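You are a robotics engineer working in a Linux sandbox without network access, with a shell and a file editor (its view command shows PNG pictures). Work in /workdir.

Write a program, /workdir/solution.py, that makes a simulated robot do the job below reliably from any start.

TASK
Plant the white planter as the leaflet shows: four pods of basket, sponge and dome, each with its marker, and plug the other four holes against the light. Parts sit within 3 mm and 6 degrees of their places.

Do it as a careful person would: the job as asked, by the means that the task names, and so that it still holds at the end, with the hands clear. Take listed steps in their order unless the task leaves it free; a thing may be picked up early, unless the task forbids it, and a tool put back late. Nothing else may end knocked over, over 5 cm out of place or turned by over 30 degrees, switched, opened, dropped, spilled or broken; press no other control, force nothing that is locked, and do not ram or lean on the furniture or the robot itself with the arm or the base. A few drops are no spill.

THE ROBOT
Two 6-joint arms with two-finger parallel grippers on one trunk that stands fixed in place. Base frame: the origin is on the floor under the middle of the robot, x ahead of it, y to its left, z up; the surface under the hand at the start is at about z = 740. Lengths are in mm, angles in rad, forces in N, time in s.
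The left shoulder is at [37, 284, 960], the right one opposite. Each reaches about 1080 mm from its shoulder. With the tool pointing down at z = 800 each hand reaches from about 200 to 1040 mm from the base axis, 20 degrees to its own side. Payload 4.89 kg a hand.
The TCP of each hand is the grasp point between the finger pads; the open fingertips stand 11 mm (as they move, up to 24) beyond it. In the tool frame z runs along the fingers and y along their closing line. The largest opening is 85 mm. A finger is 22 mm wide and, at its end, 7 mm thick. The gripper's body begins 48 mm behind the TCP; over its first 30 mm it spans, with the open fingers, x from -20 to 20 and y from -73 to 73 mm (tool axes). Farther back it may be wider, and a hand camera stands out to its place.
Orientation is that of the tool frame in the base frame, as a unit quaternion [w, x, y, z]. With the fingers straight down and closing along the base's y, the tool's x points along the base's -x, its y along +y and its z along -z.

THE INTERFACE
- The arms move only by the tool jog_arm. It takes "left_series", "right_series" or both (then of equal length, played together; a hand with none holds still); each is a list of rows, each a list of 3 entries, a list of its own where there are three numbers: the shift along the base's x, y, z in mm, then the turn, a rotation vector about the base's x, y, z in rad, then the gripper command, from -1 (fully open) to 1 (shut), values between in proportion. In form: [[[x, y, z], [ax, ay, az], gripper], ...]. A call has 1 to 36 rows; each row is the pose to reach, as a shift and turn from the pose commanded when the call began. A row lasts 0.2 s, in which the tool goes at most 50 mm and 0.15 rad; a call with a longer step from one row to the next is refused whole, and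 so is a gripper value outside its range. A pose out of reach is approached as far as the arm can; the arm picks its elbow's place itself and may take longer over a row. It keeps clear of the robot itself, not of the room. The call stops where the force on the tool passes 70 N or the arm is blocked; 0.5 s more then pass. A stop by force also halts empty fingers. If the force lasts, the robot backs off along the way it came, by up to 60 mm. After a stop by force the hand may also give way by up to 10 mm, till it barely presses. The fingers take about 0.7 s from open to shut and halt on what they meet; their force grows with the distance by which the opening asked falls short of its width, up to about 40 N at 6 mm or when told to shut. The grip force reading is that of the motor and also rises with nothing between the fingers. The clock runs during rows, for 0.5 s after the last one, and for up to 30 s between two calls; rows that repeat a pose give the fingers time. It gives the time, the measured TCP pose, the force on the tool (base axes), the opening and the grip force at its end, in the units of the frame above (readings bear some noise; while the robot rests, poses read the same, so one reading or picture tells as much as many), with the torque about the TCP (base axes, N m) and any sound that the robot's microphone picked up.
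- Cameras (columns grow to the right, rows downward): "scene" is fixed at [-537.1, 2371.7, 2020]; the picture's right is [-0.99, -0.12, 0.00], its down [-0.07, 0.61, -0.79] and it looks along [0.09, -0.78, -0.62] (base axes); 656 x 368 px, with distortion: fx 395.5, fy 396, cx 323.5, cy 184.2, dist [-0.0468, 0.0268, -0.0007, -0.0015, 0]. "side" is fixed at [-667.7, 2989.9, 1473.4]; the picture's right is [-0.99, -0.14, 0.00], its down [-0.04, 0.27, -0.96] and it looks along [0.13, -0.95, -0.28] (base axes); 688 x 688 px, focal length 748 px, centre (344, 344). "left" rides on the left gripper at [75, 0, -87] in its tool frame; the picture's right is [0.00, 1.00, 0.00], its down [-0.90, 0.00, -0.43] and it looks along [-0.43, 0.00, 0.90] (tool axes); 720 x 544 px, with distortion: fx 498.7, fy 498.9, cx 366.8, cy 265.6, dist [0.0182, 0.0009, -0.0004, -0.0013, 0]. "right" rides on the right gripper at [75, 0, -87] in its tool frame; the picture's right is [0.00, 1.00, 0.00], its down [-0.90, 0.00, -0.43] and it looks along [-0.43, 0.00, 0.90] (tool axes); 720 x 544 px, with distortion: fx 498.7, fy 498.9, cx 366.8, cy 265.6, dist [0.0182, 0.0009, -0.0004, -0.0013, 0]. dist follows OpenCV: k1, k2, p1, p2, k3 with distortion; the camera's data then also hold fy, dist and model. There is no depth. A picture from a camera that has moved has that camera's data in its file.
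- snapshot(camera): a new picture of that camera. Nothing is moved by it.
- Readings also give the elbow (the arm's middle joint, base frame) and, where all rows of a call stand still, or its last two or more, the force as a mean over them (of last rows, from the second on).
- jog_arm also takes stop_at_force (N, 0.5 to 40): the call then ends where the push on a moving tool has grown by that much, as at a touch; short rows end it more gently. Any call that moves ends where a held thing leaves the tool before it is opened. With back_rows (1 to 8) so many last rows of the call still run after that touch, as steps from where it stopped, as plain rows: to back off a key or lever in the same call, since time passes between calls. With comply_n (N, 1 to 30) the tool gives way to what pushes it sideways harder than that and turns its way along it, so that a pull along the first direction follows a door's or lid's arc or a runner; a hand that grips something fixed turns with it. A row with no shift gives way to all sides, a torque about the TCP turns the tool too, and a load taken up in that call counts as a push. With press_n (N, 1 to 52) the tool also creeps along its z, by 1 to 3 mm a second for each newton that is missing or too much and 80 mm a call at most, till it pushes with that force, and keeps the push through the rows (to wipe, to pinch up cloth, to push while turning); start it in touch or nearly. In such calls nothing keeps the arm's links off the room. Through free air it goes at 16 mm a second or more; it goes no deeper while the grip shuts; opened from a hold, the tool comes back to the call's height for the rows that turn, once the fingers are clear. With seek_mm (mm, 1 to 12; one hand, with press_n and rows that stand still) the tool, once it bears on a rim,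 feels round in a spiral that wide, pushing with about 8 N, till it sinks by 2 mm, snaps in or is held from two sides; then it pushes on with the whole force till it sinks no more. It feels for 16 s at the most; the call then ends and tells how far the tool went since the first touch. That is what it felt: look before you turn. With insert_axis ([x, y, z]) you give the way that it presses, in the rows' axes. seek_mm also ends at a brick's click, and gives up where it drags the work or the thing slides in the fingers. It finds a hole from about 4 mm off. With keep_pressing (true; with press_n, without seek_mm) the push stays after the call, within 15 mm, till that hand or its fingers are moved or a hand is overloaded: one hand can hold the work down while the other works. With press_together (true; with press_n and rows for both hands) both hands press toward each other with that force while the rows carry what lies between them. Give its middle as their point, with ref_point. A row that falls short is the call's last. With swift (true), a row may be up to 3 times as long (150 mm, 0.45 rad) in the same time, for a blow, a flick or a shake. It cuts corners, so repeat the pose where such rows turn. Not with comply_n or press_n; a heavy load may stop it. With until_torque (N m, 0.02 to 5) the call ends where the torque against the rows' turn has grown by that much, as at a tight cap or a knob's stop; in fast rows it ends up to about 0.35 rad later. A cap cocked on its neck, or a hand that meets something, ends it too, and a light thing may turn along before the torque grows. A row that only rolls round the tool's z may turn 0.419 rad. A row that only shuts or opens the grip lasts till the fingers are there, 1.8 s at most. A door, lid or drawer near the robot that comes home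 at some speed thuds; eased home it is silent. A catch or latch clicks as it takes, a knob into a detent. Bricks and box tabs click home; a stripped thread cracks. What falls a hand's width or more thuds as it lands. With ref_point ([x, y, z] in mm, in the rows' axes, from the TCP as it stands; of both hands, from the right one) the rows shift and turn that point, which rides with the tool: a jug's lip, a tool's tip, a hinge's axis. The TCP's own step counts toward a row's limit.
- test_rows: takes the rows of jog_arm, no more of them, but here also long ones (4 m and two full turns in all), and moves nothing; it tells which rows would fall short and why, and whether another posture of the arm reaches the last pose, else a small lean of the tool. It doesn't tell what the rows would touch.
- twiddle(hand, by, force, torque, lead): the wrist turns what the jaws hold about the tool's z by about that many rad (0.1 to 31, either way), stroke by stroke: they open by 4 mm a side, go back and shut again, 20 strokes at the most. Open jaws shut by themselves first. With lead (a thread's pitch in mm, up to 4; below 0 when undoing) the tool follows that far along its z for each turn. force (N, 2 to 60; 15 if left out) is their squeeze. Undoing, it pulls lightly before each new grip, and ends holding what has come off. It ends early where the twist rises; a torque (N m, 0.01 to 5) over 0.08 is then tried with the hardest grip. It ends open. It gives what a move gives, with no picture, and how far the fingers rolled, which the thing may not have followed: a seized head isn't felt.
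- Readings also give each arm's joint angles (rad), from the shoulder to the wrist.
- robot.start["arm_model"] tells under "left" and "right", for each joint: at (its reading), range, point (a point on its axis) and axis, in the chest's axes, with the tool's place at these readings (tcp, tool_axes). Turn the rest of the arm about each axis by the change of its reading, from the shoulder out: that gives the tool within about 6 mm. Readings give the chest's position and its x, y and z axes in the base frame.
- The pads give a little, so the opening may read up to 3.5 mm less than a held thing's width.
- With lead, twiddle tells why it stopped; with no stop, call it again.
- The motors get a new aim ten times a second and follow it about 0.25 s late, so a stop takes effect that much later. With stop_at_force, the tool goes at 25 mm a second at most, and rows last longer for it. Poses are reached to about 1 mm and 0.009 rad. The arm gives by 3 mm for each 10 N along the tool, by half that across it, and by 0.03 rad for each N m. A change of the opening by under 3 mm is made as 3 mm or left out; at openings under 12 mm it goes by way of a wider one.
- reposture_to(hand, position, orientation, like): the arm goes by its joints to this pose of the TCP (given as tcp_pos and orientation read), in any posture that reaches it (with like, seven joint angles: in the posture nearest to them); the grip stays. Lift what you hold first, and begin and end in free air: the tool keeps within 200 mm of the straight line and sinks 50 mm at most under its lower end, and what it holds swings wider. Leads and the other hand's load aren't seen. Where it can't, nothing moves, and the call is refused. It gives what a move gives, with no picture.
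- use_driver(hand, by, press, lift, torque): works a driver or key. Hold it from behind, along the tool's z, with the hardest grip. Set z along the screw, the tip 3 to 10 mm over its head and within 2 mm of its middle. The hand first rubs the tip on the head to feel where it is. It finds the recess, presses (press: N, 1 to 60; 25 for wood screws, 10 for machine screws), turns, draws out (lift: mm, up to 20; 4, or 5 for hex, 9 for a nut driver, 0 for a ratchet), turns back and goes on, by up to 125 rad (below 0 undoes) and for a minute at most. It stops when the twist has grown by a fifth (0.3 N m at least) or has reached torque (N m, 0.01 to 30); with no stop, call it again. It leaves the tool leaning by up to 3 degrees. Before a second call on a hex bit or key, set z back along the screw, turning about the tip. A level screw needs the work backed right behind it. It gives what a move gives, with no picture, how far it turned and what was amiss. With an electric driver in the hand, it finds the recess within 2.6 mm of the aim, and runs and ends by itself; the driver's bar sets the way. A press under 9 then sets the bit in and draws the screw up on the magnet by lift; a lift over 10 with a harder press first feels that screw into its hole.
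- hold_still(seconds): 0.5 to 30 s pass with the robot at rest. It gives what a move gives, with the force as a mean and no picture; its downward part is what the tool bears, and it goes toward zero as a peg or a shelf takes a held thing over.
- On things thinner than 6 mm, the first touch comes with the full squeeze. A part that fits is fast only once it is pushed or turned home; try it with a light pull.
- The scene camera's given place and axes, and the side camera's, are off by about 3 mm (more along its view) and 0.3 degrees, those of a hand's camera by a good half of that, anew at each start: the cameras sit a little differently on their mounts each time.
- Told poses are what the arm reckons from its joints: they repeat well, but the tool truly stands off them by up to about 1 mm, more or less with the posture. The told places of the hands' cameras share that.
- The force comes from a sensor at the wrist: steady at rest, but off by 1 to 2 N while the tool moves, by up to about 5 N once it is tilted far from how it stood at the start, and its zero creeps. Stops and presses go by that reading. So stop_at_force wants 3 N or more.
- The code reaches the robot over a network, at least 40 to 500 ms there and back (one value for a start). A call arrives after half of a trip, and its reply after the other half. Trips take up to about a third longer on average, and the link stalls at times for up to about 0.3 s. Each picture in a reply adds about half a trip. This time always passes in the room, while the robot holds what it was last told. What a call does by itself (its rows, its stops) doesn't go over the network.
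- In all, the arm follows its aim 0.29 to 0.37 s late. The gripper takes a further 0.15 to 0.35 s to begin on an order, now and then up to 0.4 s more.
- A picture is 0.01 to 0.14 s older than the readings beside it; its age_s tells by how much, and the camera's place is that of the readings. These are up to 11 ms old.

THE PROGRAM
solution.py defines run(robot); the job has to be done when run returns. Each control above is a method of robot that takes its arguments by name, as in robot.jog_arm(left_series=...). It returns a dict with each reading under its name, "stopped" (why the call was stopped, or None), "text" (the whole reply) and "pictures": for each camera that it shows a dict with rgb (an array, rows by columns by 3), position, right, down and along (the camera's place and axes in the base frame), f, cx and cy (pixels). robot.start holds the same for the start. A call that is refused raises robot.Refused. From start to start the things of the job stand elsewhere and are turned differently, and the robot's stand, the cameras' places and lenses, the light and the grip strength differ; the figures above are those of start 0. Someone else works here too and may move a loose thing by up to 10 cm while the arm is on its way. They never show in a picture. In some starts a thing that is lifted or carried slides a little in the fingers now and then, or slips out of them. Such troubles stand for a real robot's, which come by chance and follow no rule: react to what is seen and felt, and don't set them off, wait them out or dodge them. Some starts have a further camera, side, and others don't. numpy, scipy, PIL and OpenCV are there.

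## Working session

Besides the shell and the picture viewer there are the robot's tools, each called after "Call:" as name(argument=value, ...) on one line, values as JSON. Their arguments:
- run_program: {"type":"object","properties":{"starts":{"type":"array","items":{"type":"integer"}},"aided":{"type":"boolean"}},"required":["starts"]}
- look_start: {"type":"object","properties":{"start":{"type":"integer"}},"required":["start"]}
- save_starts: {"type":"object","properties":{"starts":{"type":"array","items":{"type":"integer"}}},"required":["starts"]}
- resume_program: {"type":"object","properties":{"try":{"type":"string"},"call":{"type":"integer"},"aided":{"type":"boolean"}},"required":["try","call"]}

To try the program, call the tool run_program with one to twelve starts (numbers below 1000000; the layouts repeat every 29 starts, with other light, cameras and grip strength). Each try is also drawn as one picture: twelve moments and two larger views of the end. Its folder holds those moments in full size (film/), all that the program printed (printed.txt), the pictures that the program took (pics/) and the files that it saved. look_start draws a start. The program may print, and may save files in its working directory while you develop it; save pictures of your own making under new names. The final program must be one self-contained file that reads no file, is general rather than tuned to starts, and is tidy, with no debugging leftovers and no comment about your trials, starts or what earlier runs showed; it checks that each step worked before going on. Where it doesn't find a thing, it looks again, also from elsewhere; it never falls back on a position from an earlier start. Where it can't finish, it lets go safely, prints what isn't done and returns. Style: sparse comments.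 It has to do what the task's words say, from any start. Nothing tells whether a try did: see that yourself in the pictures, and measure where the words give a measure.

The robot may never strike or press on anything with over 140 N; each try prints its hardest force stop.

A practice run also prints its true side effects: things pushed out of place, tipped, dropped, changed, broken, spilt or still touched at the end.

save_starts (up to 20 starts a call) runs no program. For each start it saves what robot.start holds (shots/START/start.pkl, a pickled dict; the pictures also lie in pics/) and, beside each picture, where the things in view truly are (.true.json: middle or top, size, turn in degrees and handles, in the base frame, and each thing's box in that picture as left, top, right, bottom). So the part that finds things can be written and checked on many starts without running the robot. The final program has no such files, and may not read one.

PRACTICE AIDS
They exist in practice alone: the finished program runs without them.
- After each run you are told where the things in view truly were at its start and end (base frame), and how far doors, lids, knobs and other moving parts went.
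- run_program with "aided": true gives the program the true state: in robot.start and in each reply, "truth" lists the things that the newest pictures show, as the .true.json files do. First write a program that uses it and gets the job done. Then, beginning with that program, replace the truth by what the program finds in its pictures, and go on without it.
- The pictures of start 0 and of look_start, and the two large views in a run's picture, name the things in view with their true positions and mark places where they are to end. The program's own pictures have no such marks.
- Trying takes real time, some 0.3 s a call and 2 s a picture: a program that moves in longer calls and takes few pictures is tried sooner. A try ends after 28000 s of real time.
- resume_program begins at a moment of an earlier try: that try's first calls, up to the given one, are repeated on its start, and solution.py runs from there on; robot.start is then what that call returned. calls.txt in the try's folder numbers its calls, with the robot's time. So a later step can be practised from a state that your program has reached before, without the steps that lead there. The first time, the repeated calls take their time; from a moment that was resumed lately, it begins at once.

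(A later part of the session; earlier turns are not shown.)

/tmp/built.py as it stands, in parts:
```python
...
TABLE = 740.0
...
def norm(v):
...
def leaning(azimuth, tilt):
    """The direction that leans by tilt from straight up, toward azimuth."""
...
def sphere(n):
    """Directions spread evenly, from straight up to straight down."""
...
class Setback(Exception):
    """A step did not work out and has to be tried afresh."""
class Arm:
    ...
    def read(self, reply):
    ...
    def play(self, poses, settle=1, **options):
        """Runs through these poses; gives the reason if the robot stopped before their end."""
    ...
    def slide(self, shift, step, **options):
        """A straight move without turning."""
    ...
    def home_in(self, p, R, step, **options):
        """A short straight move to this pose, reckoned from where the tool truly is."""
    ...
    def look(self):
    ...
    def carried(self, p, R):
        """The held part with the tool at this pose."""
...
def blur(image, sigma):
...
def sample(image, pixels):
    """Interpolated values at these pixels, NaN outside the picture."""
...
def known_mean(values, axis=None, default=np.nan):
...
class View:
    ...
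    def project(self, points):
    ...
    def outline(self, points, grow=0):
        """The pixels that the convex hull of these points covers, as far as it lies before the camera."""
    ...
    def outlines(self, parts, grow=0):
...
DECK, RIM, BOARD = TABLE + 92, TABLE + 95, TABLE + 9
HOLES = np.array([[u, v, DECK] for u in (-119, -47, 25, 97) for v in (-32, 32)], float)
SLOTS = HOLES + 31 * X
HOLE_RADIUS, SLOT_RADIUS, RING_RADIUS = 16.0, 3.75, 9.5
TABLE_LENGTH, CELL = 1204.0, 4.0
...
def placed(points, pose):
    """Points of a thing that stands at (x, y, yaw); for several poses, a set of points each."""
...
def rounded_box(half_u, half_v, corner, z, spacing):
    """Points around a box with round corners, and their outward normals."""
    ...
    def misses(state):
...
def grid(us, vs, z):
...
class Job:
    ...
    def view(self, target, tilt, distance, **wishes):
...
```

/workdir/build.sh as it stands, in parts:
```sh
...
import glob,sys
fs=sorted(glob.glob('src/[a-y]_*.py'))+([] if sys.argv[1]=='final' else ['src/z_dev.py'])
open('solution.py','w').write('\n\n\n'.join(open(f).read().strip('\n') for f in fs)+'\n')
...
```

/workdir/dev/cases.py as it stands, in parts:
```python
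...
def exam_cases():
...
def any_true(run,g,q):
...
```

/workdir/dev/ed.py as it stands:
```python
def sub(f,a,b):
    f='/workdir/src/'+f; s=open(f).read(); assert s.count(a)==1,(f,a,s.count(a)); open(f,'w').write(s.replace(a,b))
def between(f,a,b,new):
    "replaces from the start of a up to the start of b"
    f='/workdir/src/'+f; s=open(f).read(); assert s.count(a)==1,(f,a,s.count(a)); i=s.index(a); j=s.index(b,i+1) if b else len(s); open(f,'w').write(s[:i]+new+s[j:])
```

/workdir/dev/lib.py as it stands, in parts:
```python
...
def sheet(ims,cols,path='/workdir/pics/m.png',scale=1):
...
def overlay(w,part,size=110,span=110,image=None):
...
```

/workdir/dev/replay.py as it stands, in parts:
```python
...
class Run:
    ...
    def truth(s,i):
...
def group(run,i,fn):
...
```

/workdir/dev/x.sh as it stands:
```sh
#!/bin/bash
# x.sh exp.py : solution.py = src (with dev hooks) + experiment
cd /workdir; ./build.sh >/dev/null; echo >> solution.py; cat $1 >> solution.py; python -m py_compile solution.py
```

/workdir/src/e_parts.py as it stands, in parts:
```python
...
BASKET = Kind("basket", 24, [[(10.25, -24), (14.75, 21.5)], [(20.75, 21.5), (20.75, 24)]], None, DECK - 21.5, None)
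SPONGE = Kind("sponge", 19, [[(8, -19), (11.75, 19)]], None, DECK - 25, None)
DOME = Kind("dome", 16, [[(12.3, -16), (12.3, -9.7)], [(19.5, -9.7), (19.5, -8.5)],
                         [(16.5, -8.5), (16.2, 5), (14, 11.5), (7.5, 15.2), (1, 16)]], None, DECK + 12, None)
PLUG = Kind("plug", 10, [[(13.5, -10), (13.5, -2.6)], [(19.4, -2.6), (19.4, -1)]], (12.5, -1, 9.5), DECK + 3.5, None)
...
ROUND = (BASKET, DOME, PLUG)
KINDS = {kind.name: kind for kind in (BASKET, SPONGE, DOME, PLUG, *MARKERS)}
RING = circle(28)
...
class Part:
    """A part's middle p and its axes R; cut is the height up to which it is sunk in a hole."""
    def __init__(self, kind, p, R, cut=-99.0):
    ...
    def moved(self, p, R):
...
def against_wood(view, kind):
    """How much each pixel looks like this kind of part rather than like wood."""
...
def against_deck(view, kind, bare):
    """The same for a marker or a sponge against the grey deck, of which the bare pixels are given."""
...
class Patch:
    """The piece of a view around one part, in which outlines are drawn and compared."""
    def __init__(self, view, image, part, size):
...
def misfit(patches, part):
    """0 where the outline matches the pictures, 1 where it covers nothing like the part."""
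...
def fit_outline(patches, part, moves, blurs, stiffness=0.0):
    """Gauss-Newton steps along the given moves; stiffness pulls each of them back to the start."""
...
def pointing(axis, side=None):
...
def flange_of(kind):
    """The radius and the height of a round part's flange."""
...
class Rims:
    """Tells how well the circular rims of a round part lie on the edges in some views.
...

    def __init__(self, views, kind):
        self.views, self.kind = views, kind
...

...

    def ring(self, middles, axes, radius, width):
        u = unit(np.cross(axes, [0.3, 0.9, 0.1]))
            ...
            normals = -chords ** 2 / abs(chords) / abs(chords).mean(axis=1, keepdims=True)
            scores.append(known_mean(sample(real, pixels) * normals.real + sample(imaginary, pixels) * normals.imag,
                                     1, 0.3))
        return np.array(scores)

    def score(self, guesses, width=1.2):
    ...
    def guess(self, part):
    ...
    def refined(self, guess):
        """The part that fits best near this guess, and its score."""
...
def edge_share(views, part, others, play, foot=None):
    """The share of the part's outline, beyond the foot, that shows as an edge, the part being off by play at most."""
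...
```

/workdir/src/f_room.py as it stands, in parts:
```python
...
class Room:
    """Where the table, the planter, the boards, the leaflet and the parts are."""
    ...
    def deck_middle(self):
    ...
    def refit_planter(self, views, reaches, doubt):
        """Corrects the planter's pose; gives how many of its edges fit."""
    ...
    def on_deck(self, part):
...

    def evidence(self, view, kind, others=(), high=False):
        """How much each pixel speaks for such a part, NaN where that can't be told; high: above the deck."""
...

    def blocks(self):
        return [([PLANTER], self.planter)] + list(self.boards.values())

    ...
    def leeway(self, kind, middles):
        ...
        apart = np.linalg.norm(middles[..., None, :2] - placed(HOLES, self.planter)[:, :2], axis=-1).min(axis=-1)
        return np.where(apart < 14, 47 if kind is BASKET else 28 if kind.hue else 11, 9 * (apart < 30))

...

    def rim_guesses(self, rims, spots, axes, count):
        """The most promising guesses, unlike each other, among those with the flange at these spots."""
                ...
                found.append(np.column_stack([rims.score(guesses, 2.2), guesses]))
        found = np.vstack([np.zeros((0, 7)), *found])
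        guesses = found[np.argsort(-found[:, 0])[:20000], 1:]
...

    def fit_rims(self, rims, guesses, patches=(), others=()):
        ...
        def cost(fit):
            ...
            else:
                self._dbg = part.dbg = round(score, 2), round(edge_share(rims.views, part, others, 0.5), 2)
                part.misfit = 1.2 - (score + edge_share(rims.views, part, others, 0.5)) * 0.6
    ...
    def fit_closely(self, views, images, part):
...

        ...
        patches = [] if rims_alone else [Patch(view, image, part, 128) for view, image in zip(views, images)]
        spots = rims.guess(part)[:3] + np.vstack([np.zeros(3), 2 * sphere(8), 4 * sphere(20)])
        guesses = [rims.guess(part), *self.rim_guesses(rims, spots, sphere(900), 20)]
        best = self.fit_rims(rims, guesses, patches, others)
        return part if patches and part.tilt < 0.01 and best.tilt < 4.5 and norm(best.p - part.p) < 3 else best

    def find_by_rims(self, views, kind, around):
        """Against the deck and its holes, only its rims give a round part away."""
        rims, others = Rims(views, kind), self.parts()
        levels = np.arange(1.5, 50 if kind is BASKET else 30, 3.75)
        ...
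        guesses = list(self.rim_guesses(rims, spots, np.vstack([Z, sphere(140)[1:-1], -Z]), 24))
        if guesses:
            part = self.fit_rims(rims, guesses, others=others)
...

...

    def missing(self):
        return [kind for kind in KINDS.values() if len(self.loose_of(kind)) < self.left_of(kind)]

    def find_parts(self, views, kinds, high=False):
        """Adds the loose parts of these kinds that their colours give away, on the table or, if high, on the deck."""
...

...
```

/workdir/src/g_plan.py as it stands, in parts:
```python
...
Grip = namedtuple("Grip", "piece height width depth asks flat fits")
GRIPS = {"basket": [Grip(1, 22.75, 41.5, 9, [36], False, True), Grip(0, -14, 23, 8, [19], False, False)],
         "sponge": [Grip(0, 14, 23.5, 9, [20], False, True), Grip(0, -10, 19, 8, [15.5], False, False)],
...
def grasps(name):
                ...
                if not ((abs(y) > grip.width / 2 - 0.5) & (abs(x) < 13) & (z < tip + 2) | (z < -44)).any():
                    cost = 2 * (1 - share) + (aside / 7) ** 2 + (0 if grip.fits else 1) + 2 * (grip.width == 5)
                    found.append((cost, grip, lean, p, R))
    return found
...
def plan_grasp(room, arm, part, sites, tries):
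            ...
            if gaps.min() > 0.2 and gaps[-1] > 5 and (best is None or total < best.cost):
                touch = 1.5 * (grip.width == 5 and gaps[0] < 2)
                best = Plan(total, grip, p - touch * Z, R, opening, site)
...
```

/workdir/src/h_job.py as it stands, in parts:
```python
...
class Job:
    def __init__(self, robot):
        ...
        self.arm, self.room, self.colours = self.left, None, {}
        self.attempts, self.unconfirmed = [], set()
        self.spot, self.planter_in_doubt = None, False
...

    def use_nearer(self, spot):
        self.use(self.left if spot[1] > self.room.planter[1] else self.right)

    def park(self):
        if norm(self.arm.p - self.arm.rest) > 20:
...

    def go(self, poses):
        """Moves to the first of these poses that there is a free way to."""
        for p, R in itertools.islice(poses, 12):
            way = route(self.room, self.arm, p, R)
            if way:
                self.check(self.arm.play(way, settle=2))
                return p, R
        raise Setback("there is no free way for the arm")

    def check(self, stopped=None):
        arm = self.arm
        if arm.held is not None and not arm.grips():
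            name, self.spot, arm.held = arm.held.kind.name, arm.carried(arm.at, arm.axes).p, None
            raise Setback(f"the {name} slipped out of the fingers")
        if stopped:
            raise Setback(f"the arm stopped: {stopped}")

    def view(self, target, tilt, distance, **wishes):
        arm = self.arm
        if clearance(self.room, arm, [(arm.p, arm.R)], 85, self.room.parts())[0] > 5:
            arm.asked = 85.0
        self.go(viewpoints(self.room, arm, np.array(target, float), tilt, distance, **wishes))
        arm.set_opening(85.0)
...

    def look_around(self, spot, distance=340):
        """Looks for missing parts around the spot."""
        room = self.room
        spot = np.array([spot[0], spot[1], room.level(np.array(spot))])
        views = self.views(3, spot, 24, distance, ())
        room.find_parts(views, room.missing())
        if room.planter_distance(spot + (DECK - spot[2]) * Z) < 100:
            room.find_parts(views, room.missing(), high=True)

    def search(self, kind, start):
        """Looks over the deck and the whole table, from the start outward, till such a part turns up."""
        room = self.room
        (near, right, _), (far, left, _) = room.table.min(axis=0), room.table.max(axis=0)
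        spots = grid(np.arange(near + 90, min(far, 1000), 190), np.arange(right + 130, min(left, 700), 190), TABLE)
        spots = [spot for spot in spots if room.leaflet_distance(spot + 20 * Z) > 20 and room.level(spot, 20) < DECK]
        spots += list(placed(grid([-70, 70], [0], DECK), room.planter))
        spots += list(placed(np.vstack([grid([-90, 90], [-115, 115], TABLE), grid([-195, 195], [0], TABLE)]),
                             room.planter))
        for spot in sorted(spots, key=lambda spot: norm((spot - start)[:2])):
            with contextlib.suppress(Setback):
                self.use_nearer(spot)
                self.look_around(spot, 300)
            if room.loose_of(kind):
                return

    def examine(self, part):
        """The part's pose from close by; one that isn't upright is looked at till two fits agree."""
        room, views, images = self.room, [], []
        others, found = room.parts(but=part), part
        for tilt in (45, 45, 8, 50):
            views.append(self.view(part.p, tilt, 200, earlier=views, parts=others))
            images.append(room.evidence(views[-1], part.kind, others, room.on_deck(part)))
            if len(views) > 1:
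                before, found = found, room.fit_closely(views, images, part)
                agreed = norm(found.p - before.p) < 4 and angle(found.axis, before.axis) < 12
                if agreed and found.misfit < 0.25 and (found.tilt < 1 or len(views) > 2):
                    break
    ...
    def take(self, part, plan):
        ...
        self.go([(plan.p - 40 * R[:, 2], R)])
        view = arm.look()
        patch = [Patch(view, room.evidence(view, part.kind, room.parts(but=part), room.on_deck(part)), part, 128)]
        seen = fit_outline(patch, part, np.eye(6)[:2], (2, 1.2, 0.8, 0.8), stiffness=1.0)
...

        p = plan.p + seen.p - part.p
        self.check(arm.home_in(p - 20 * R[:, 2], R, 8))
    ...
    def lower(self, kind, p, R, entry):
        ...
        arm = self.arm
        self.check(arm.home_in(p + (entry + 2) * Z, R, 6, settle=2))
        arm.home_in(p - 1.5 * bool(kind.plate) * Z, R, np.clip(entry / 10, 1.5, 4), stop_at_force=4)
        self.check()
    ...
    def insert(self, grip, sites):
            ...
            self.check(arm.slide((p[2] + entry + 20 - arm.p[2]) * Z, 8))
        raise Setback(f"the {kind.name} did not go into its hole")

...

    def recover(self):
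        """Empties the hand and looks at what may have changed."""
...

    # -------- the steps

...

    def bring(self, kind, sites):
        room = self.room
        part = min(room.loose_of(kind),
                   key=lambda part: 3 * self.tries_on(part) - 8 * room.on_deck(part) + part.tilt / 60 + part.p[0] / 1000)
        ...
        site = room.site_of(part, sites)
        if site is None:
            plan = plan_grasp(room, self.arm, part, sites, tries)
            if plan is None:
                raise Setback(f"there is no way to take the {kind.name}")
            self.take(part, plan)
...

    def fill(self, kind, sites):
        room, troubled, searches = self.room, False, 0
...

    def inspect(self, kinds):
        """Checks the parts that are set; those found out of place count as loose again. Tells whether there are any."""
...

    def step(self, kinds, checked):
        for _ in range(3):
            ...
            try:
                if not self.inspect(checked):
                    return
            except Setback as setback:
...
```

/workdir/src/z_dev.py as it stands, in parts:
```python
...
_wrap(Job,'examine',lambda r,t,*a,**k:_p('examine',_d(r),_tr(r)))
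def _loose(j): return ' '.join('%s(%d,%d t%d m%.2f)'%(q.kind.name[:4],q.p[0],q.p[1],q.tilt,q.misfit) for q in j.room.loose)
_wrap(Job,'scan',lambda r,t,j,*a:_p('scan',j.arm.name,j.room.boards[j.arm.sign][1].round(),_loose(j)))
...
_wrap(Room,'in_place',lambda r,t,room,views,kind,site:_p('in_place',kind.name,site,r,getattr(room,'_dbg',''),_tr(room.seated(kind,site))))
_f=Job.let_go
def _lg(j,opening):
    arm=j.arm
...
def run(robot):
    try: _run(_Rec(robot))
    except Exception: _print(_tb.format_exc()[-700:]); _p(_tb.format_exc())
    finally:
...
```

```bash
cd /workdir/dev; python - <<'E'
from ed import *
sub('f_room.py','47 if kind is BASKET else 28 if kind.hue else 11','47 if kind is BASKET else 11')
sub('f_room.py','''        return part if patches and part.tilt < 0.01 and best.tilt < 4.5 and norm(best.p - part.p) < 3 else best
''','''        if patches and part.tilt < 0.01 and best.tilt < 4.5 and norm(best.p - part.p) < 3:
            return part
        if best.tilt < 4.5 and abs(best.p[2] - kind.seat) < 2:
            return best.moved(np.r_[rims.guess(best)[:2], kind.seat], pointing(Z, best.R[:, 0]))
        return best
''')
sub('g_plan.py','''GRIPS = {"basket": [Grip(1, 22.75, 41.5, 9, [36], False, True), Grip(0, -14, 23, 8, [19], False, False)],''',
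'''GRIPS = {"basket": [Grip(1, 22.75, 41.5, 9, [36], False, True), Grip(1, 22.8, 41.5, 0.5, [36], False, True),
                    Grip(0, -14, 23, 8, [19], False, False)],''')
sub('g_plan.py','''                    cost = 2 * (1 - share) + (aside / 7) ** 2 + (0 if grip.fits else 1) + 2 * (grip.width == 5)
''','''                    cost = 2 * (1 - share) + (aside / 7) ** 2 + (not grip.fits) + 2 * (grip.width == 5)
                    cost += 14 * (grip.depth < 1)
''')
sub('g_plan.py','touch = 1.5 * (grip.width == 5 and gaps[0] < 2)','touch = 1.5 * (grip.depth <= 4 and gaps[0] < 2)')

between('h_job.py','    def look_around(self','    def examine(self','''    def look_around(self, spot, distance=340):
        """Looks for missing parts around the spot; on the deck they may have dropped right into their places."""
        room = self.room
        spot = np.array([spot[0], spot[1], room.level(np.array(spot))])
        views = self.views(3, spot, 26, distance, ())
        room.find_parts(views, room.missing())
        if room.planter_distance(spot + (DECK - spot[2]) * Z) < 40:
            room.refit_planter(views, (4, 2.5, 2), doubt=1)
            room.find_parts(views, room.missing(), high=True)
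            for kind in room.missing():
                if kind in ROUND:
                    room.find_by_rims(views, kind, spot)
            for kind in (SPONGE, DOME):
                for site in self.open_sites(kind):
                    if kind in room.missing() and room.in_place(views, kind, site):
                        room.set.add((kind.name, site))

    def search(self, kind, start, reach):
        """Looks over the deck and the table, from the start outward, till such a part turns up."""
        room = self.room
        (near, right, _), (far, left, _) = room.table.min(axis=0), room.table.max(axis=0)
        spots = grid(np.arange(near + 90, min(far, 1000), 190), np.arange(right + 130, min(left, 700), 190), TABLE)
        spots = [spot for spot in spots if room.leaflet_distance(spot + 20 * Z) > 20 and room.level(spot, 50) < DECK]
        spots += list(placed(grid([-80, 80], [0], DECK), room.planter))
        spots += list(placed(np.vstack([grid([-90, 90], [-125, 125], TABLE), grid([-205, 205], [0], TABLE)]),
                             room.planter))
        lacking = room.lacking(kind)
        for spot in sorted([start, *spots], key=lambda spot: norm((spot - start)[:2]) - 60 * (spot[2] == DECK)):
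            if not 0 < lacking <= room.lacking(kind):
                break
            if norm((spot - start)[:2]) < reach:
                with contextlib.suppress(Setback):
                    self.use_nearer(spot, 120)
                    self.look_around(spot, 300)

''')
between('h_job.py','    def use_nearer','    def park(self)','''    def use_nearer(self, spot, bias=0):
        """Takes the arm on the spot's side of the planter, the one at work being favoured by the bias."""
        self.use(self.left if spot[1] + bias * self.arm.sign > self.room.planter[1] else self.right)

''')
between('h_job.py','    def go(self','    def check(self','''    def go(self, poses):
        """Moves to the first of these poses that there is a free way to; backs away from what stops it."""
        arm = self.arm
        for p, R in itertools.islice((pose for pose in poses if not self.shunned(*pose)), 12):
            way = route(self.room, arm, p, R)
            if way:
                trail = [(arm.p, arm.R), *way]
                stopped = arm.play(way, settle=2)
                self.check()
                if stopped:
                    self.barred.append((p, R))
                    reached = np.argmin([norm(q - arm.p) + 100 * norm(axes - arm.R) for q, axes in trail])
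                    arm.play(arm.way(arm.p, arm.R, *trail[reached]) + trail[:reached][::-1])
                self.check(stopped)
                return p, R
        arm.slide(np.clip(arm.rest[2] - arm.p[2], 0, 60) * Z, 15, stop_at_force=6)
        raise Setback("there is no free way for the arm")

    def shunned(self, p, R):
        return any(norm(q - p) + 100 * norm(axes - R) < 25 for q, axes in self.barred)

''')
sub('h_job.py','''            name, self.spot, arm.held = arm.held.kind.name, arm.carried(arm.at, arm.axes).p, None
            raise Setback(f"the {name} slipped out of the fingers")''','''            kind, self.spot, arm.held = arm.held.kind, arm.carried(arm.at, arm.axes).p, None
            raise Setback(f"the {kind.name} slipped out of the fingers")''')
sub('h_job.py','''        self.attempts, self.unconfirmed = [], set()''','''        self.attempts, self.misses, self.barred, self.unconfirmed = [], [], [], set()''')
between('h_job.py','        view = arm.look()\n        patch = [Patch(view, room.evidence(view, part.kind, room.parts(but','        p = plan.p + seen.p','''        seen = part if room.on_deck(part) else room.follow(arm.look(), part)
''')
sub('f_room.py','    def find_by_rims(self','''    def follow(self, view, part):
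        """The part as a last look before the grasp shows it."""
        patch = [Patch(view, self.evidence(view, part.kind, self.parts(but=part)), part, 128)]
        seen = fit_outline(patch, part, np.eye(6)[:2], (2, 1.2, 0.8, 0.8), stiffness=1.0)
        if misfit(patch, seen) > 0.7 or norm(seen.p - part.p) > 5:
            raise Setback(f"the {part.kind.name} is no longer where it was")
        return seen

    def find_by_rims(self''')
between('f_room.py','    def missing(self)','    def find_parts','''    def lacking(self, kind):
        return self.left_of(kind) - len(self.loose_of(kind))

    def missing(self):
        return [kind for kind in KINDS.values() if self.lacking(kind) > 0]

''')
sub('h_job.py','''        self.check(arm.home_in(p + (entry + 2) * Z, R, 6, settle=2))
''','''        blocked = arm.home_in(p + (entry + 2) * Z, R, 5, settle=2, stop_at_force=6)
        self.check()
        if blocked:
            return False
''')
sub('h_job.py','''        raise Setback(f"the {kind.name} did not go into its hole")''','''        self.misses.append((kind.name, site))
        self.spot = before
        raise Setback(f"the {kind.name} did not go into its hole")''')
between('h_job.py','    def recover(self)','    # -------- the steps','''    def recover(self, kind):
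        """Empties the hand and looks at what may have changed."""
        self.free_hand()
        if self.planter_in_doubt:
            self.planter_in_doubt = False
            self.find_planter_again()
        if self.spot is not None:
            self.search(kind, self.spot, 230)

''')
between('h_job.py','    def fill(self','    def inspect(self','''    def fill(self, kind):
        room, troubled, searches = self.room, False, 0
        for _ in range(2 * len(self.open_sites(kind)) + 10):
            try:
                if troubled:
                    troubled = False
                    self.recover(kind)
                if not self.open_sites(kind):
                    break
                if room.loose_of(kind):
                    self.bring(kind)
                elif searches < 2:
                    self.search(kind, room.deck_middle() if self.spot is None else self.spot, np.inf)
                    searches += kind in room.missing()
            except Setback as setback:
                print("Trying again:", setback)
                troubled = True
        with contextlib.suppress(Setback):
            self.free_hand()

''')
sub('h_job.py','''    def bring(self, kind, sites):
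        room = self.room
''','''    def bring(self, kind):
        room, sites = self.room, self.open_sites(kind)
''')
sub('h_job.py','''        if site is None:
            plan = plan_grasp''','''        if site is None:
            fewest = min(self.misses.count((kind.name, site)) for site in sites)
            sites = [site for site in sites if self.misses.count((kind.name, site)) <= fewest + tries // 2]
            plan = plan_grasp''')
between('h_job.py','    def step(self','            try:\n                if not self.inspect','''    def open_sites(self, kind):
        """Those of them that are still empty, and ready for it."""
        under = {SPONGE.name: BASKET, DOME.name: SPONGE}.get(kind.name)
        return [site for site in self.sites(kind)
                if (kind.name, site) not in self.room.set and (not under or (under.name, site) in self.room.set)]

    def step(self, kinds, checked):
        for _ in range(3):
            for kind in kinds:
                self.fill(kind)
''')
E
cat > t22.py <<'E'
from cases import *
bad=0
for run,g,room,part,V in exam_cases():
    I=[room.evidence(v,part.kind,room.parts(but=part),room.on_deck(part)) for v in V]
    t=any_true(run,g,part); o=[]; t0=time.time()
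    for n in (len(V),):
        f=room.fit_closely(V[:n],I[:n],part)
        o.append('t%3.0f m%.2f d%.1f'%(f.tilt,f.misfit,norm(f.p-t['centre']) if t else -1))
    print(run.dir[-3:],g[-1],part.kind.name[:2],t and t['tilt'],*o,'%.0fs'%(time.time()-t0),end='; ')
E
cat > t37.py <<'E'
from replay import *
def tr(run,i,name):
    T=run.truth(i); T=T['things'] if isinstance(T,dict) else T
    return [(np.round(t['centre']).tolist(),t['tilt']) for t in T if name in t['name'] and 'board' not in t['name'] and t['centre'][2]>800]
for name,i,kind,spot in (('028_start107',59,BASKET,(383,10)),('028_start107',664,DOME,(471,0)),('028_start107',696,DOME,(471,0)),('028_start107',664,PLUG,(568,-99)),('028_start107',696,PLUG,(505,-61)),('028_start107',696,BASKET,(400,0)),('028_start105',104,BASKET,(600,-20)),('028_start105',549,BASKET,(600,60)),('028_start105',549,DOME,(600,60)),('028_start105',549,PLUG,(600,60))):
    run=Run(name); j,V,ks=group(run,i,'look_around'); r=j.room; r.loose=[q for q in r.loose if not(q.kind is kind and r.on_deck(q))]
    t0=time.time(); n=len(r.loose); f=Room.fit_rims; got=[]
    r.fit_rims=lambda *a,**k:(got.append(f(r,*a,**k)),got[-1])[1]
    r.find_by_rims(V,kind,np.array([*spot,DECK])); q=got[-1]
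    print(name[-3:],ks,kind.name,len(r.loose)>n,q.p.round(),'t%.0f m%.2f'%(q.tilt,q.misfit),q.dbg,'%.0fs'%(time.time()-t0),tr(run,ks[-1],kind.name))
E
(python t22.py > /tmp/t22.out 2>&1 &) ; python t37.py; sleep 60; cat /tmp/t22.out
```

```text
107 [54, 56, 59] basket True [391.  40. 856.] t5 m0.21 (0.8, np.float64(0.85)) 24s [([391.0, 41.0, 856.0], 0)]
107 [660, 662, 664] dome True [516.  60. 851.] t67 m0.50 (0.93, np.float64(0.25)) 55s [([444.0, -28.0, 839.0], 148), ([478.0, 28.0, 844.0], 0)]
107 [692, 694, 696] dome True [485.  54. 839.] t113 m0.48 (0.86, np.float64(0.34)) 59s [([444.0, -28.0, 839.0], 148), ([478.0, 28.0, 844.0], 0)]
107 [660, 662, 664] plug False [587.  -2. 846.] t113 m0.63 (0.8, np.float64(0.16)) 31s [([568.0, -101.0, 835.0], 0)]
107 [692, 694, 696] plug False [570.   6. 850.] t112 m0.63 (0.77, np.float64(0.18)) 43s [([568.0, -101.0, 835.0], 0)]
107 [692, 694, 696] basket False [433. -41. 865.] t144 m0.50 (0.75, np.float64(0.41)) 20s [([477.0, 28.0, 810.0], 0), ([392.0, 48.0, 856.0], 0)]
105 [99, 101, 104] basket True [574. -21. 810.] t1 m0.20 (0.81, np.float64(0.85)) 20s [([568.0, 123.0, 810.0], 0)]
105 [544, 546, 549] basket True [567. 123. 811.] t2 m0.20 (0.81, np.float64(0.86)) 19s [([567.0, 122.0, 810.0], 0), ([575.0, -21.0, 825.0], 0), ([635.0, 54.0, 810.0], 0)]
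105 [544, 546, 549] dome True [565. 120. 845.] t12 m0.33 (0.94, np.float64(0.51)) 31s []
105 [544, 546, 549] plug True [566. 123. 834.] t170 m0.34 (0.83, np.float64(0.6)) 27s []
103 46 pl 5 t  0 m0.10 d0.8 2s; 103 56 do 0 t  0 m0.15 d0.4 2s; 103 66 do 7 t  7 m0.10 d0.8 1s; 105 47 pl 25 t 20 m0.16 d0.9 2s; 105 56 do 0 t  0 m0.12 d0.5 2s; 105 66 do 27 t 28 m0.09 d1.2 2s; 106 46 do 7 t  9 m0.10 d0.6 1s; 106 54 do 102 t102 m0.10 d1.2 2s; 107 47 do 38 t169 m0.13 d4.8 4s; 111 46 pl 26 t 26 m0.15 d1.5 3s; 111 56 do 0 t  0 m0.10 d1.2 3s; 111 66 do 29 t169 m0.13 d4.6 3s; 114 47 pl 31 t 29 m0.16 d1.3 3s; 114 56 do 37 t 38 m0.09 d1.3 3s; 120 47 do 36 t173 m0.15 d4.5 3s; 120 56 do 26 t 28 m0.08 d0.5 2s; 124 48 pl 0 t  0 m0.18 d0.1 2s; 104 302 do 180 t179 m0.13 d0.8 1s; 104 320 do 110 t 47 m0.21 d8.1 1s; 104 338 do 110 t 49 m0.13 d2.8 1s; 104 358 do 110 t 44 m0.19 d4.5 1s; 104 377 do 104 t105 m0.12 d0.9 2s; 104 393 do 104 t105 m0.12 d1.5 1s; 104 409 do 0 t  0 m0.11 d0.3 1s; 104 433 pl 0 t  0 m0.17 d0.7 2s; 119 278 do 110 t110 m0.07 d1.4 1s; 119 295 do 0 t  0 m0.12 d0.8 1s; 119 328 pl 5 t  6 m0.21 d1.4 2s; 119 426 pl 5 t  0 m0.18 d1.5 1s; 
```

```bash
cd /workdir/dev; python - <<'E'
from ed import *
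between('f_room.py','    def evidence(self','    def blocks(self)','''    def discs(self, view, centres, radius):
        return np.any([view.outline(placed(centre + radius * RING, self.planter)) for centre in centres], axis=0)

    def bare_deck(self, view, others):
        """The pixels that should show nothing but the plain grey of the deck."""
        deck = view.outline(placed(rounded_box(152, 69.5, 28, DECK, 12)[0], self.planter))
        return deck & ~(view.hidden | view.outlines(others, grow=4) | self.discs(view, HOLES, HOLE_RADIUS + 1.5)
                        | self.discs(view, SLOTS, RING_RADIUS + 1.5))

    def evidence(self, view, kind, others=(), high=False):
        """How much each pixel speaks for such a part, NaN where that can't be told; high: above the deck."""
        image, hidden, taken = against_wood(view, kind), self.cover(view), view.outlines(others, grow=2)
        if not high or kind in ROUND:
            return view.seen(image, hidden | taken)
        bare = self.bare_deck(view, others)
        image = np.where(hidden, against_deck(view, kind, bare), image)
        if kind.hue:
            return view.seen(image, self.discs(view, SLOTS, RING_RADIUS + 1.5) | taken & (image < 0.5))
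        return view.seen(image, hidden & ~bare | taken)

''')
between('e_parts.py','    def __init__(self, views, kind):','    def ring(self','''    def __init__(self, views, kind, ignored=None):
        self.views, self.kind = views, kind
        self.radius, self.height = flange_of(kind)
        masks = list(zip(views, ignored or [False] * len(views)))
        self.edges = {width: [self.edge_field(view, mask, width) for view, mask in masks] for width in (2.2, 1.2)}

    @staticmethod
    def edge_field(view, ignored, width):
        """Each pixel's edge strength and doubled direction, as the two parts of a complex number."""
        slopes = [np.gradient(blur(image, width)) for image in (view.light, view.pale)]
        doubled = sum((right + 1j * down) ** 2 for down, right in slopes) + 1e-12
        doubled *= np.sqrt(np.minimum(np.sqrt(abs(doubled)) * width / 0.05, 1)) / abs(doubled)
        return view.seen(doubled.real, ignored), view.seen(doubled.imag, ignored)

''')
sub('e_parts.py','''            scores.append(known_mean(sample(real, pixels) * normals.real + sample(imaginary, pixels) * normals.imag,
                                     1, 0.3))
''','''            agreement = sample(real, pixels) * normals.real + sample(imaginary, pixels) * normals.imag
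            scores.append(np.where(np.isnan(agreement), 0.3 * abs(normals), agreement).mean(axis=1))
''')
between('f_room.py','    def rim_guesses(self','        found = np.vstack([np.zeros((0, 7))','''    def rim_guesses(self, rims, spots, pivot, axes, count):
        """The most promising guesses, unlike each other, of a part whose axis is at these spots at the pivot's height."""
        radii, heights = np.vstack(rims.kind.profile).T
        low, high, found = self.level(spots, -18), self.level(spots, 18 + abs(pivot)), []
        for some in np.array_split(axes, min(len(axes), len(axes) * len(spots) // 10000 + 1)):
            upward = some[:, 2:]
            lowest = spots[:, 2] + ((heights - pivot) * upward - radii * np.sqrt(1 - upward ** 2)).min(axis=1)[:, None]
            leeway = self.leeway(rims.kind, spots - pivot * some[:, None])
            axis, spot = np.nonzero((lowest > low - 3 - leeway) & (lowest < high + 6))
            if len(spot):
                guesses = np.column_stack([spots[spot] + (rims.height - pivot) * some[axis], 20 * some[axis]])
                found.append(np.column_stack([rims.score(guesses, 2.2), guesses]))
''')
sub('f_room.py','''        spots = rims.guess(part)[:3] + np.vstack([np.zeros(3), 2 * sphere(8), 4 * sphere(20)])
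        guesses = [rims.guess(part), *self.rim_guesses(rims, spots, sphere(900), 20)]
''','''        pivot = rims.height * rims_alone
        spots = part.p + pivot * part.axis + np.vstack([np.zeros(3), 2 * sphere(8), 4 * sphere(20)])
        guesses = [rims.guess(part), *self.rim_guesses(rims, spots, pivot, sphere(900), 20)]
''')
between('f_room.py','        rims, others = Rims(views, kind), self.parts()','        if guesses:','''        others = self.parts()
        rims = Rims(views, kind, [~self.bare_deck(view, others) for view in views])
        levels = np.arange(1.5, 50 if kind is BASKET else 30, 3.75)
        spots = placed(np.vstack([grid(np.arange(-148, 149, 4), np.arange(-68, 69, 4), DECK + z) for z in levels]),
                       self.planter)
        spots = spots[np.linalg.norm((spots - around)[:, :2], axis=1) < 115]
        guesses = list(self.rim_guesses(rims, spots, rims.height, np.vstack([Z, sphere(140)[1:-1], -Z]), 24))
''')
E
(python t22.py > /tmp/t22.out 2>&1 &) ; python t37.py; cat /tmp/t22.out | tr ';' '\n' | awk '{printf "%s/%s:%s %s %s %s; ",$1,$2,$4,$5,$6,$7}'
```

```text
107 [54, 56, 59] basket True [390.  41. 856.] t5 m0.27 (0.69, np.float64(0.86)) 20s [([391.0, 41.0, 856.0], 0)]
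107 [660, 662, 664] dome False [553.   9. 846.] t112 m0.61 (0.67, np.float64(0.32)) 46s [([444.0, -28.0, 839.0], 148), ([478.0, 28.0, 844.0], 0)]
107 [692, 694, 696] dome False [556.  10. 841.] t112 m0.59 (0.67, np.float64(0.34)) 42s [([444.0, -28.0, 839.0], 148), ([478.0, 28.0, 844.0], 0)]
107 [660, 662, 664] plug True [ 568. -100.  835.] t4 m0.26 (0.74, np.float64(0.83)) 35s [([568.0, -101.0, 835.0], 0)]
107 [692, 694, 696] plug False [570.   7. 849.] t111 m0.68 (0.68, np.float64(0.19)) 45s [([568.0, -101.0, 835.0], 0)]
107 [692, 694, 696] basket False [449. -23. 823.] t22 m0.52 (0.6, np.float64(0.53)) 22s [([477.0, 28.0, 810.0], 0), ([392.0, 48.0, 856.0], 0)]
105 [99, 101, 104] basket True [573. -19. 810.] t4 m0.26 (0.79, np.float64(0.78)) 33s [([568.0, 123.0, 810.0], 0)]
105 [544, 546, 549] basket False [575. -20. 828.] t3 m0.59 (0.5, np.float64(0.51)) 29s [([567.0, 122.0, 810.0], 0), ([575.0, -21.0, 825.0], 0), ([635.0, 54.0, 810.0], 0)]
105 [544, 546, 549] dome False [576. -21. 842.] t161 m0.55 (0.5, np.float64(0.58)) 49s []
105 [544, 546, 549] plug False [577. -20. 844.] t29 m0.58 (0.45, np.float64(0.58)) 47s []
103/46:5 t 0 m0.10; 103/56:0 t 0 m0.15; 103/66:7 t 9 m0.10; 105/47:25 t 26 m0.16; 105/56:0 t 0 m0.12; 105/66:27 t 28 m0.09; 106/46:7 t 9 m0.10; 106/54:102 t102 m0.10 d1.3; 107/47:38 t 38 m0.08; 111/46:26 t 26 m0.15; 111/56:0 t 0 m0.10; 111/66:29 t 30 m0.08; 114/47:31 t 29 m0.16; 114/56:37 t 38 m0.09; 120/47:36 t 36 m0.07; 120/56:26 t 28 m0.08; 124/48:0 t 0 m0.18; 104/302:180 t179 m0.13 d0.8; 104/320:110 t110 m0.13 d1.3; 104/338:110 t110 m0.10 d1.2; 104/358:110 t111 m0.14 d1.8; 104/377:104 t105 m0.12 d0.9; 104/393:104 t105 m0.12 d1.5; 104/409:0 t 0 m0.11; 104/433:0 t 0 m0.17; 119/278:110 t110 m0.07 d1.3; 119/295:0 t 0 m0.12; 119/328:5 t 6 m0.21; 119/426:5 t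 0 m0.18; /:   ; 
```

```bash
cd /workdir/dev; cat > t38.py <<'E'
from replay import *
run=Run('028_start107'); j,V,ks=group(run,618,'look_around'); r=j.room; print(ks)
others=r.parts(); rims=Rims(V,DOME,[~r.bare_deck(v,others) for v in V]); full=Rims(V,DOME)
ax=leaning(53,149); q=Part(DOME,[444,-28,839],pointing(ax))
q,s=full.refined(full.guess(q)); print(q.p,q.tilt,s,rims.score(rims.guess(q)[None]),rims.score(rims.guess(q)[None],2.2),edge_share(V,q,others,.5),r.unsupported(q))
t0=time.time(); r.find_by_rims(V,DOME,np.array([471,0,DECK])); q2=r.loose[-1]; print(q2.kind.name,q2.p,q2.tilt,q2.misfit,time.time()-t0)
sheet([overlay(v,q,300,260) for v in V]+[overlay(v,q,300,260,np.hypot(*e)) for v,e in zip(V,rims.edges[2.2])],3)
E
python t38.py
```

```text
[613, 615, 618]
[444.55880546 -26.51950443 839.30853829] 149.19669653534368 0.8419337822996306 [0.65734221] [0.66163382] 0.9164420485175202 0
dome [444.17195828 -26.5790888  838.36185252] 150.78003257931678 0.24020160195848683 47.9647912979126
```

View /workdir/pics/m.png

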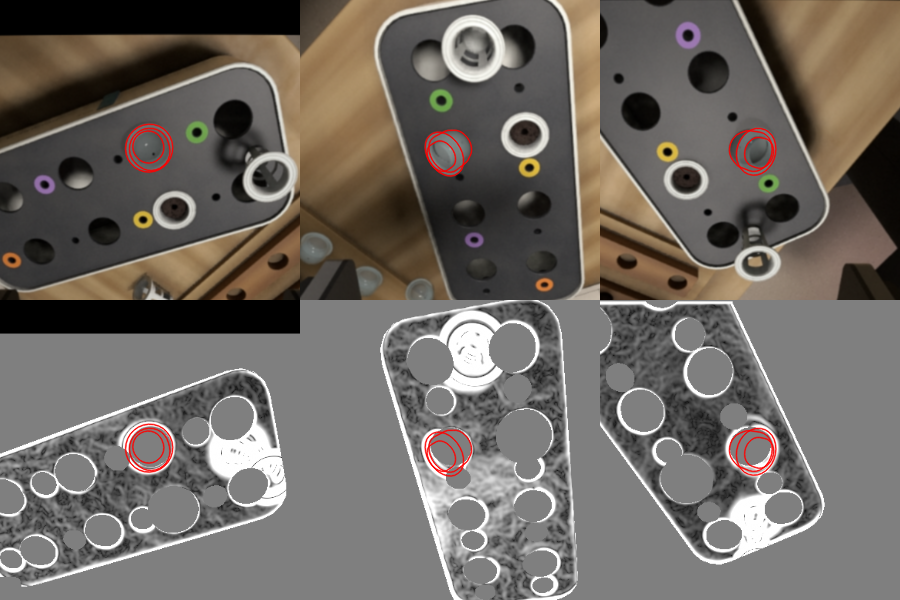

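```bash
cd /workdir/dev; python - <<'E'
from ed import *
between('e_parts.py','    def __init__(self, views, kind, ignored=None):','    def ring(self','''    def __init__(self, views, kind, masks=None):
        self.views, self.kind = views, kind
        self.radius, self.height = flange_of(kind)
        masks = list(zip(views, masks or [~view.hidden for view in views]))
        self.edges = {width: [self.edge_field(view, mask, width) for view, mask in masks] for width in (2.2, 1.2)}

    @staticmethod
    def edge_field(view, mask, width):
        """Each pixel's edge strength and doubled direction within the mask, as the two parts of a complex number."""
        weight = mask + np.float32(1e-6)
        slopes = [np.gradient(blur(image * weight, width) / blur(weight, width)) for image in (view.light, view.pale)]
        doubled = sum((right + 1j * down) ** 2 for down, right in slopes) + 1e-12
        doubled *= np.sqrt(np.minimum(np.sqrt(abs(doubled)) * width / 0.05, 1)) / abs(doubled)
        return view.seen(doubled.real, ~mask), view.seen(doubled.imag, ~mask)

    def busiest(self, spots, count):
        """The spots around which the views show the most edges."""
        density = []
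        for view, field in zip(self.views, self.edges[2.2]):
            strength = np.hypot(*field)
            mean = blur(np.nan_to_num(strength) ** 4, 20) / (blur(np.isfinite(strength) * np.float32(1), 20) + 0.05)
            density.append(sample(mean, view.project(spots)))
        return spots[np.argsort(-known_mean(np.sqrt(density), 0, 0))[:count]]

''')
sub('f_room.py','[~self.bare_deck(view, others) for view in views]','[self.bare_deck(view, others) for view in views]')
sub('f_room.py','spots = spots[np.linalg.norm((spots - around)[:, :2], axis=1) < 115]','spots = rims.busiest(spots[np.linalg.norm((spots - around)[:, :2], axis=1) < 130], 3500)')
E
sed -i 's/\[~r.bare_deck/[r.bare_deck/' t38.py; sed -i "s/('028_start107',664,DOME,(471,0))/('028_start107',618,DOME,(471,0)),('028_start107',618,PLUG,(471,0))/" t37.py; python t38.py; python t37.py
```

```text
[613, 615, 618]
[444.55880546 -26.51950443 839.30853829] 149.19669653534368 0.8419334415259865 [0.65536864] [0.65608293] 0.9164420485175202 0
dome [444.17299737 -26.79271209 839.04074338] 147.77061311226313 0.23684364329213137 13.547335147857666
107 [54, 56, 59] basket True [390.  39. 857.] t7 m0.31 (0.69, np.float64(0.79)) 6s [([391.0, 41.0, 856.0], 0)]
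107 [613, 615, 618] dome True [444. -27. 839.] t148 m0.24 (0.66, np.float64(0.95)) 12s [([444.0, -28.0, 839.0], 148)]
107 [613, 615, 618] plug True [441. -31. 849.] t31 m0.26 (0.65, np.float64(0.92)) 12s []
107 [692, 694, 696] dome True [444. -27. 838.] t152 m0.28 (0.64, np.float64(0.9)) 12s [([444.0, -28.0, 839.0], 148), ([478.0, 28.0, 844.0], 0)]
107 [660, 662, 664] plug True [ 568. -100.  836.] t5 m0.25 (0.7, np.float64(0.87)) 13s [([568.0, -101.0, 835.0], 0)]
107 [692, 694, 696] plug True [441. -32. 849.] t31 m0.26 (0.63, np.float64(0.93)) 12s [([568.0, -101.0, 835.0], 0)]
107 [692, 694, 696] basket False [399.  26. 856.] t168 m0.68 (0.53, np.float64(0.34)) 7s [([477.0, 28.0, 810.0], 0), ([392.0, 48.0, 856.0], 0)]
105 [99, 101, 104] basket True [573. -22. 811.] t4 m0.23 (0.78, np.float64(0.83)) 7s [([568.0, 123.0, 810.0], 0)]
105 [544, 546, 549] basket False [576. -20. 828.] t4 m0.57 (0.49, np.float64(0.56)) 7s [([567.0, 122.0, 810.0], 0), ([575.0, -21.0, 825.0], 0), ([635.0, 54.0, 810.0], 0)]
105 [544, 546, 549] dome False [577. -22. 841.] t161 m0.56 (0.49, np.float64(0.57)) 11s []
105 [544, 546, 549] plug False [578. -20. 844.] t161 m0.55 (0.44, np.float64(0.64)) 16s []
```

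View /workdir/pics/m.png

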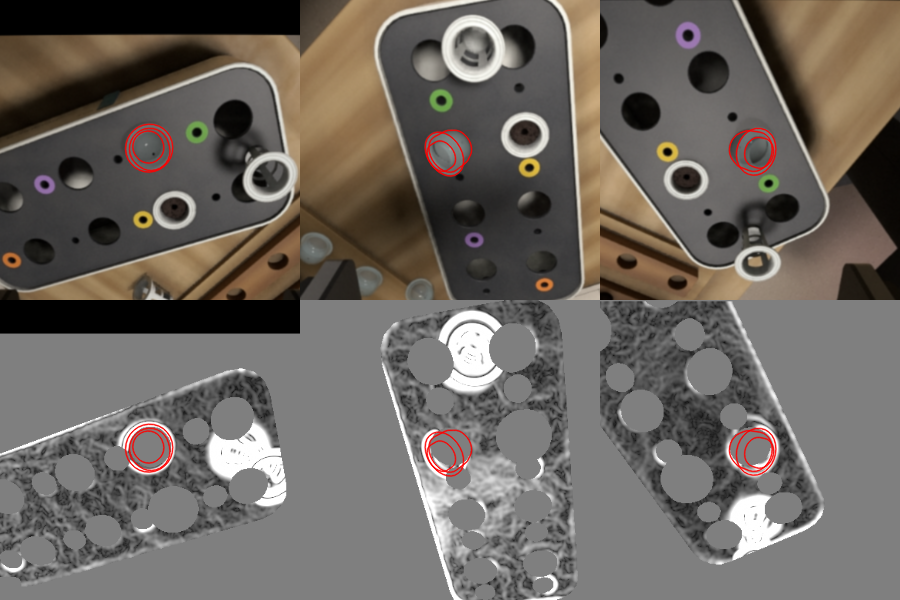

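```bash
cd /workdir; python - <<'E'
s=open('src/z_dev.py').read()
s=s.replace("_f=Job.let_go\n","""_wrap(Room,'fit_rims',lambda r,t,room,rims,g,patches=(),others=():patches or _p('  rims',_d(r),getattr(r,'dbg',''),'%.0fs'%t,_tr(r)))
_wrap(Job,'search',lambda r,t,j,kind,start,reach:_p('searched',kind.name,np.round(start),reach,'lacking',j.room.lacking(kind)))
class _Abort(BaseException): pass
_LIMIT={'calls':1700,'streak':7}
def _watch():
    tail=[l for l in _OUT if '>> Trying' in l or '] release' in l and 'sunk' not in l and _seat(l)][-_LIMIT['streak']:]
    if _STATE['n']>_LIMIT['calls'] or len(tail)==_LIMIT['streak'] and all('>> Trying' in l for l in tail): raise _Abort
def _seat(l): return float(l.split(']')[1].split(',')[-1])>800
_wrap(Job,'look_around',lambda *a,**k:_watch())
_wrap(_G,'plan_grasp',lambda *a,**k:_watch())
_f=Job.let_go
""")
s=s.replace("    except Exception: _print(_tb","    except _Abort: _print('ABORT')\n    except Exception: _print(_tb")
s=s.replace("for q in j.room.loose)","for q in j.room.loose[::-1])")
open('src/z_dev.py','w').write(s)
s=open('src/f_room.py').read()
s=s.replace("self._dbg = part.dbg = round(score, 2), round(edge_share(rims.views, part, others, 0.5), 2)","part.dbg = round(score, 2)")
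open('src/f_room.py','w').write(s)
E
sed -i 's/^_P=.*/_P=.65; _DECK=.9; _MAXN=dict(basket=2,sponge=2,dome=2,plug=2,marker=2)/' dev/e_chaos.py; dev/x.sh dev/e_chaos.py; cat dev/sum.py
```

```text
import sys,glob,re
# sum.py RUN : the log without the routine lines
for d in sorted(glob.glob('/workdir/runs/%s*'%sys.argv[1])):
    print('==',d.split('/')[-1]); L=open(d+'/dev.txt').read().split('\n'); keep=set()
    for i,l in enumerate(L):
        odd=any(w in l for w in('>>','CHAOS','heard','Traceback','Error','File ','look_around','end real','False','sank','search'))
        if 'examine' in l:
            m=re.search(r' t(\d+) az.* m([\d.]+)',l); t=re.search(r'true d\[(.*?)\] t(\d+)',l)
            odd=float(m[2])>.3 or int(m[1])>0 and '-t' in sys.argv or t and (max(abs(float(x)) for x in t[1].split(','))>2.5 or abs(int(t[2])-int(m[1]))>5)
        if 'held [' in l and 'true-prior' in l:
            a=[float(x) for x in re.search(r'held \[(.*?)\]',l)[1].split()]; b=[float(x) for x in re.search(r'tool\) \[(.*?)\]',l)[1].split(',')]
            odd=max(abs(x-y) for x,y in zip(a,b))>2.5
        if odd: keep.add(i)
        if '>> Trying' in l and 'slipped' not in l: keep.update([i-1,i-2])
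    known=set(); idle=0; last=None
    for i,l in enumerate(L):
        if 'look_around' in l or ' scan ' in l:
            now=set(re.findall(r'\w+\(-?\d+,-?\d+ t\d+ m[\d.-]+\)',l)); new=[q for q in now if q not in known and not any(q[:4]==k[:4] and abs(int(re.findall(r'-?\d+',q)[0])-int(re.findall(r'-?\d+',k)[0]))<4 and abs(int(re.findall(r'-?\d+',q)[1])-int(re.findall(r'-?\d+',k)[1]))<4 for k in known)]; known=now
            if ' scan ' in l: continue
            if not new: idle+=1; continue
            l=l[:l.index(']',l.index('look_around'))+1]+' NEW '+' '.join(new)
        if i in keep and 'heard:  thud' not in l and 'slipped' not in l or 'slipped' in l and not any('CHAOS' in m for m in L[i-4:i]):
            if idle: print('   (%d looks, nothing new)'%idle); idle=0
            print(re.sub(r'stopped in row \d+ \(\w+ hand\): ','',l)[:150])
```

Call:
run_program(starts=[129], aided=true)

```text
start 129: the program ran to its end; ended at 3119 s after 1142 calls; force stops 0; side effects: none; picture: runs/029_start129/film.png
truly, at the start (base frame, mm): white planter middle [463.0, -11.0, 787.0], turned -88.0 degrees; pod basket middle [305.0, 234.0, 752.0], turned -64.0 degrees; sown peat sponge middle [361.0, 310.0, 768.0], turned 93.0 degrees; pod dome middle [389.0, -245.0, 765.0], turned 135.0 degrees; hole plug middle [364.0, -313.0, 759.0], turned -25.0 degrees; basil marker middle [396.0, -379.0, 794.0], turned -92.0 degrees; pod basket middle [473.0, 251.0, 773.0], turned -90.0 degrees; sown peat sponge middle [473.0, 326.0, 768.0], turned -90.0 degrees; pod dome middle [473.0, -241.0, 765.0], turned -92.0 degrees; hole plug middle [470.0, -314.0, 759.0], turned -67.0 degrees; dill marker middle [468.0, -381.0, 794.0], turned -92.0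 degrees; pod basket middle [548.0, 218.0, 773.0], turned 89.0 degrees; sown peat sponge middle [585.0, 384.0, 750.0], turned 166.0 degrees; pod dome middle [545.0, -243.0, 765.0], turned -92.0 degrees; hole plug middle [542.0, -316.0, 759.0], turned -42.0 degrees; pod basket middle [638.0, 160.0, 764.0], turned 65.0 degrees
truly, at the end (base frame, mm): white planter middle [461.0, 0.0, 787.0], turned -90.0 degrees; pod basket middle [430.0, -24.0, 810.0], turned 134.0 degrees; sown peat sponge middle [429.0, 118.0, 807.0], turned 86.0 degrees; pod dome middle [428.0, 119.0, 844.0], turned 147.0 degrees; hole plug middle [431.0, -97.0, 835.0], turned 91.0 degrees; basil marker middle [429.0, 88.0, 847.0], turned -90.0 degrees; pod basket middle [428.0, 118.0, 810.0], turned -120.0 degrees; sown peat sponge middle [453.0, 55.0, 757.0], turned 149.0 degrees; pod dome middle [430.0, -25.0, 844.0], turned -62.0 degrees; hole plug middle [491.0, 119.0, 835.0], turned 90.0 degrees; dill marker middle [493.0, 16.0, 847.0], turned -90.0 degrees; pod basket middle [493.0, 47.0, 810.0], turned 59.0 degrees; sown peat sponge middle [430.0, -24.0, 807.0], turned 41.0 degrees; pod dome middle [544.0, -243.0, 765.0], turned -93.0 degrees; hole plug middle [429.0, 46.0, 835.0], turned 91.0 degrees; pod basket middle [494.0, -96.0, 810.0], turned 29.0 degrees
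71 Trying again: the basket slipped out of the fingers
89 Trying again: the basket is no longer where it was
124 Trying again: the basket slipped out of the fingers
149 Trying again: the basket is no longer where it was
194 Trying again: the sponge slipped out of the fingers
216 Trying again: the sponge slipped out of the fingers
648 Trying again: the dome slipped out of the fingers
670 Trying again: the dome slipped out of the fingers
1142 Not done: the sponge at hole 8
1142 Not done: the dome at hole 8
```

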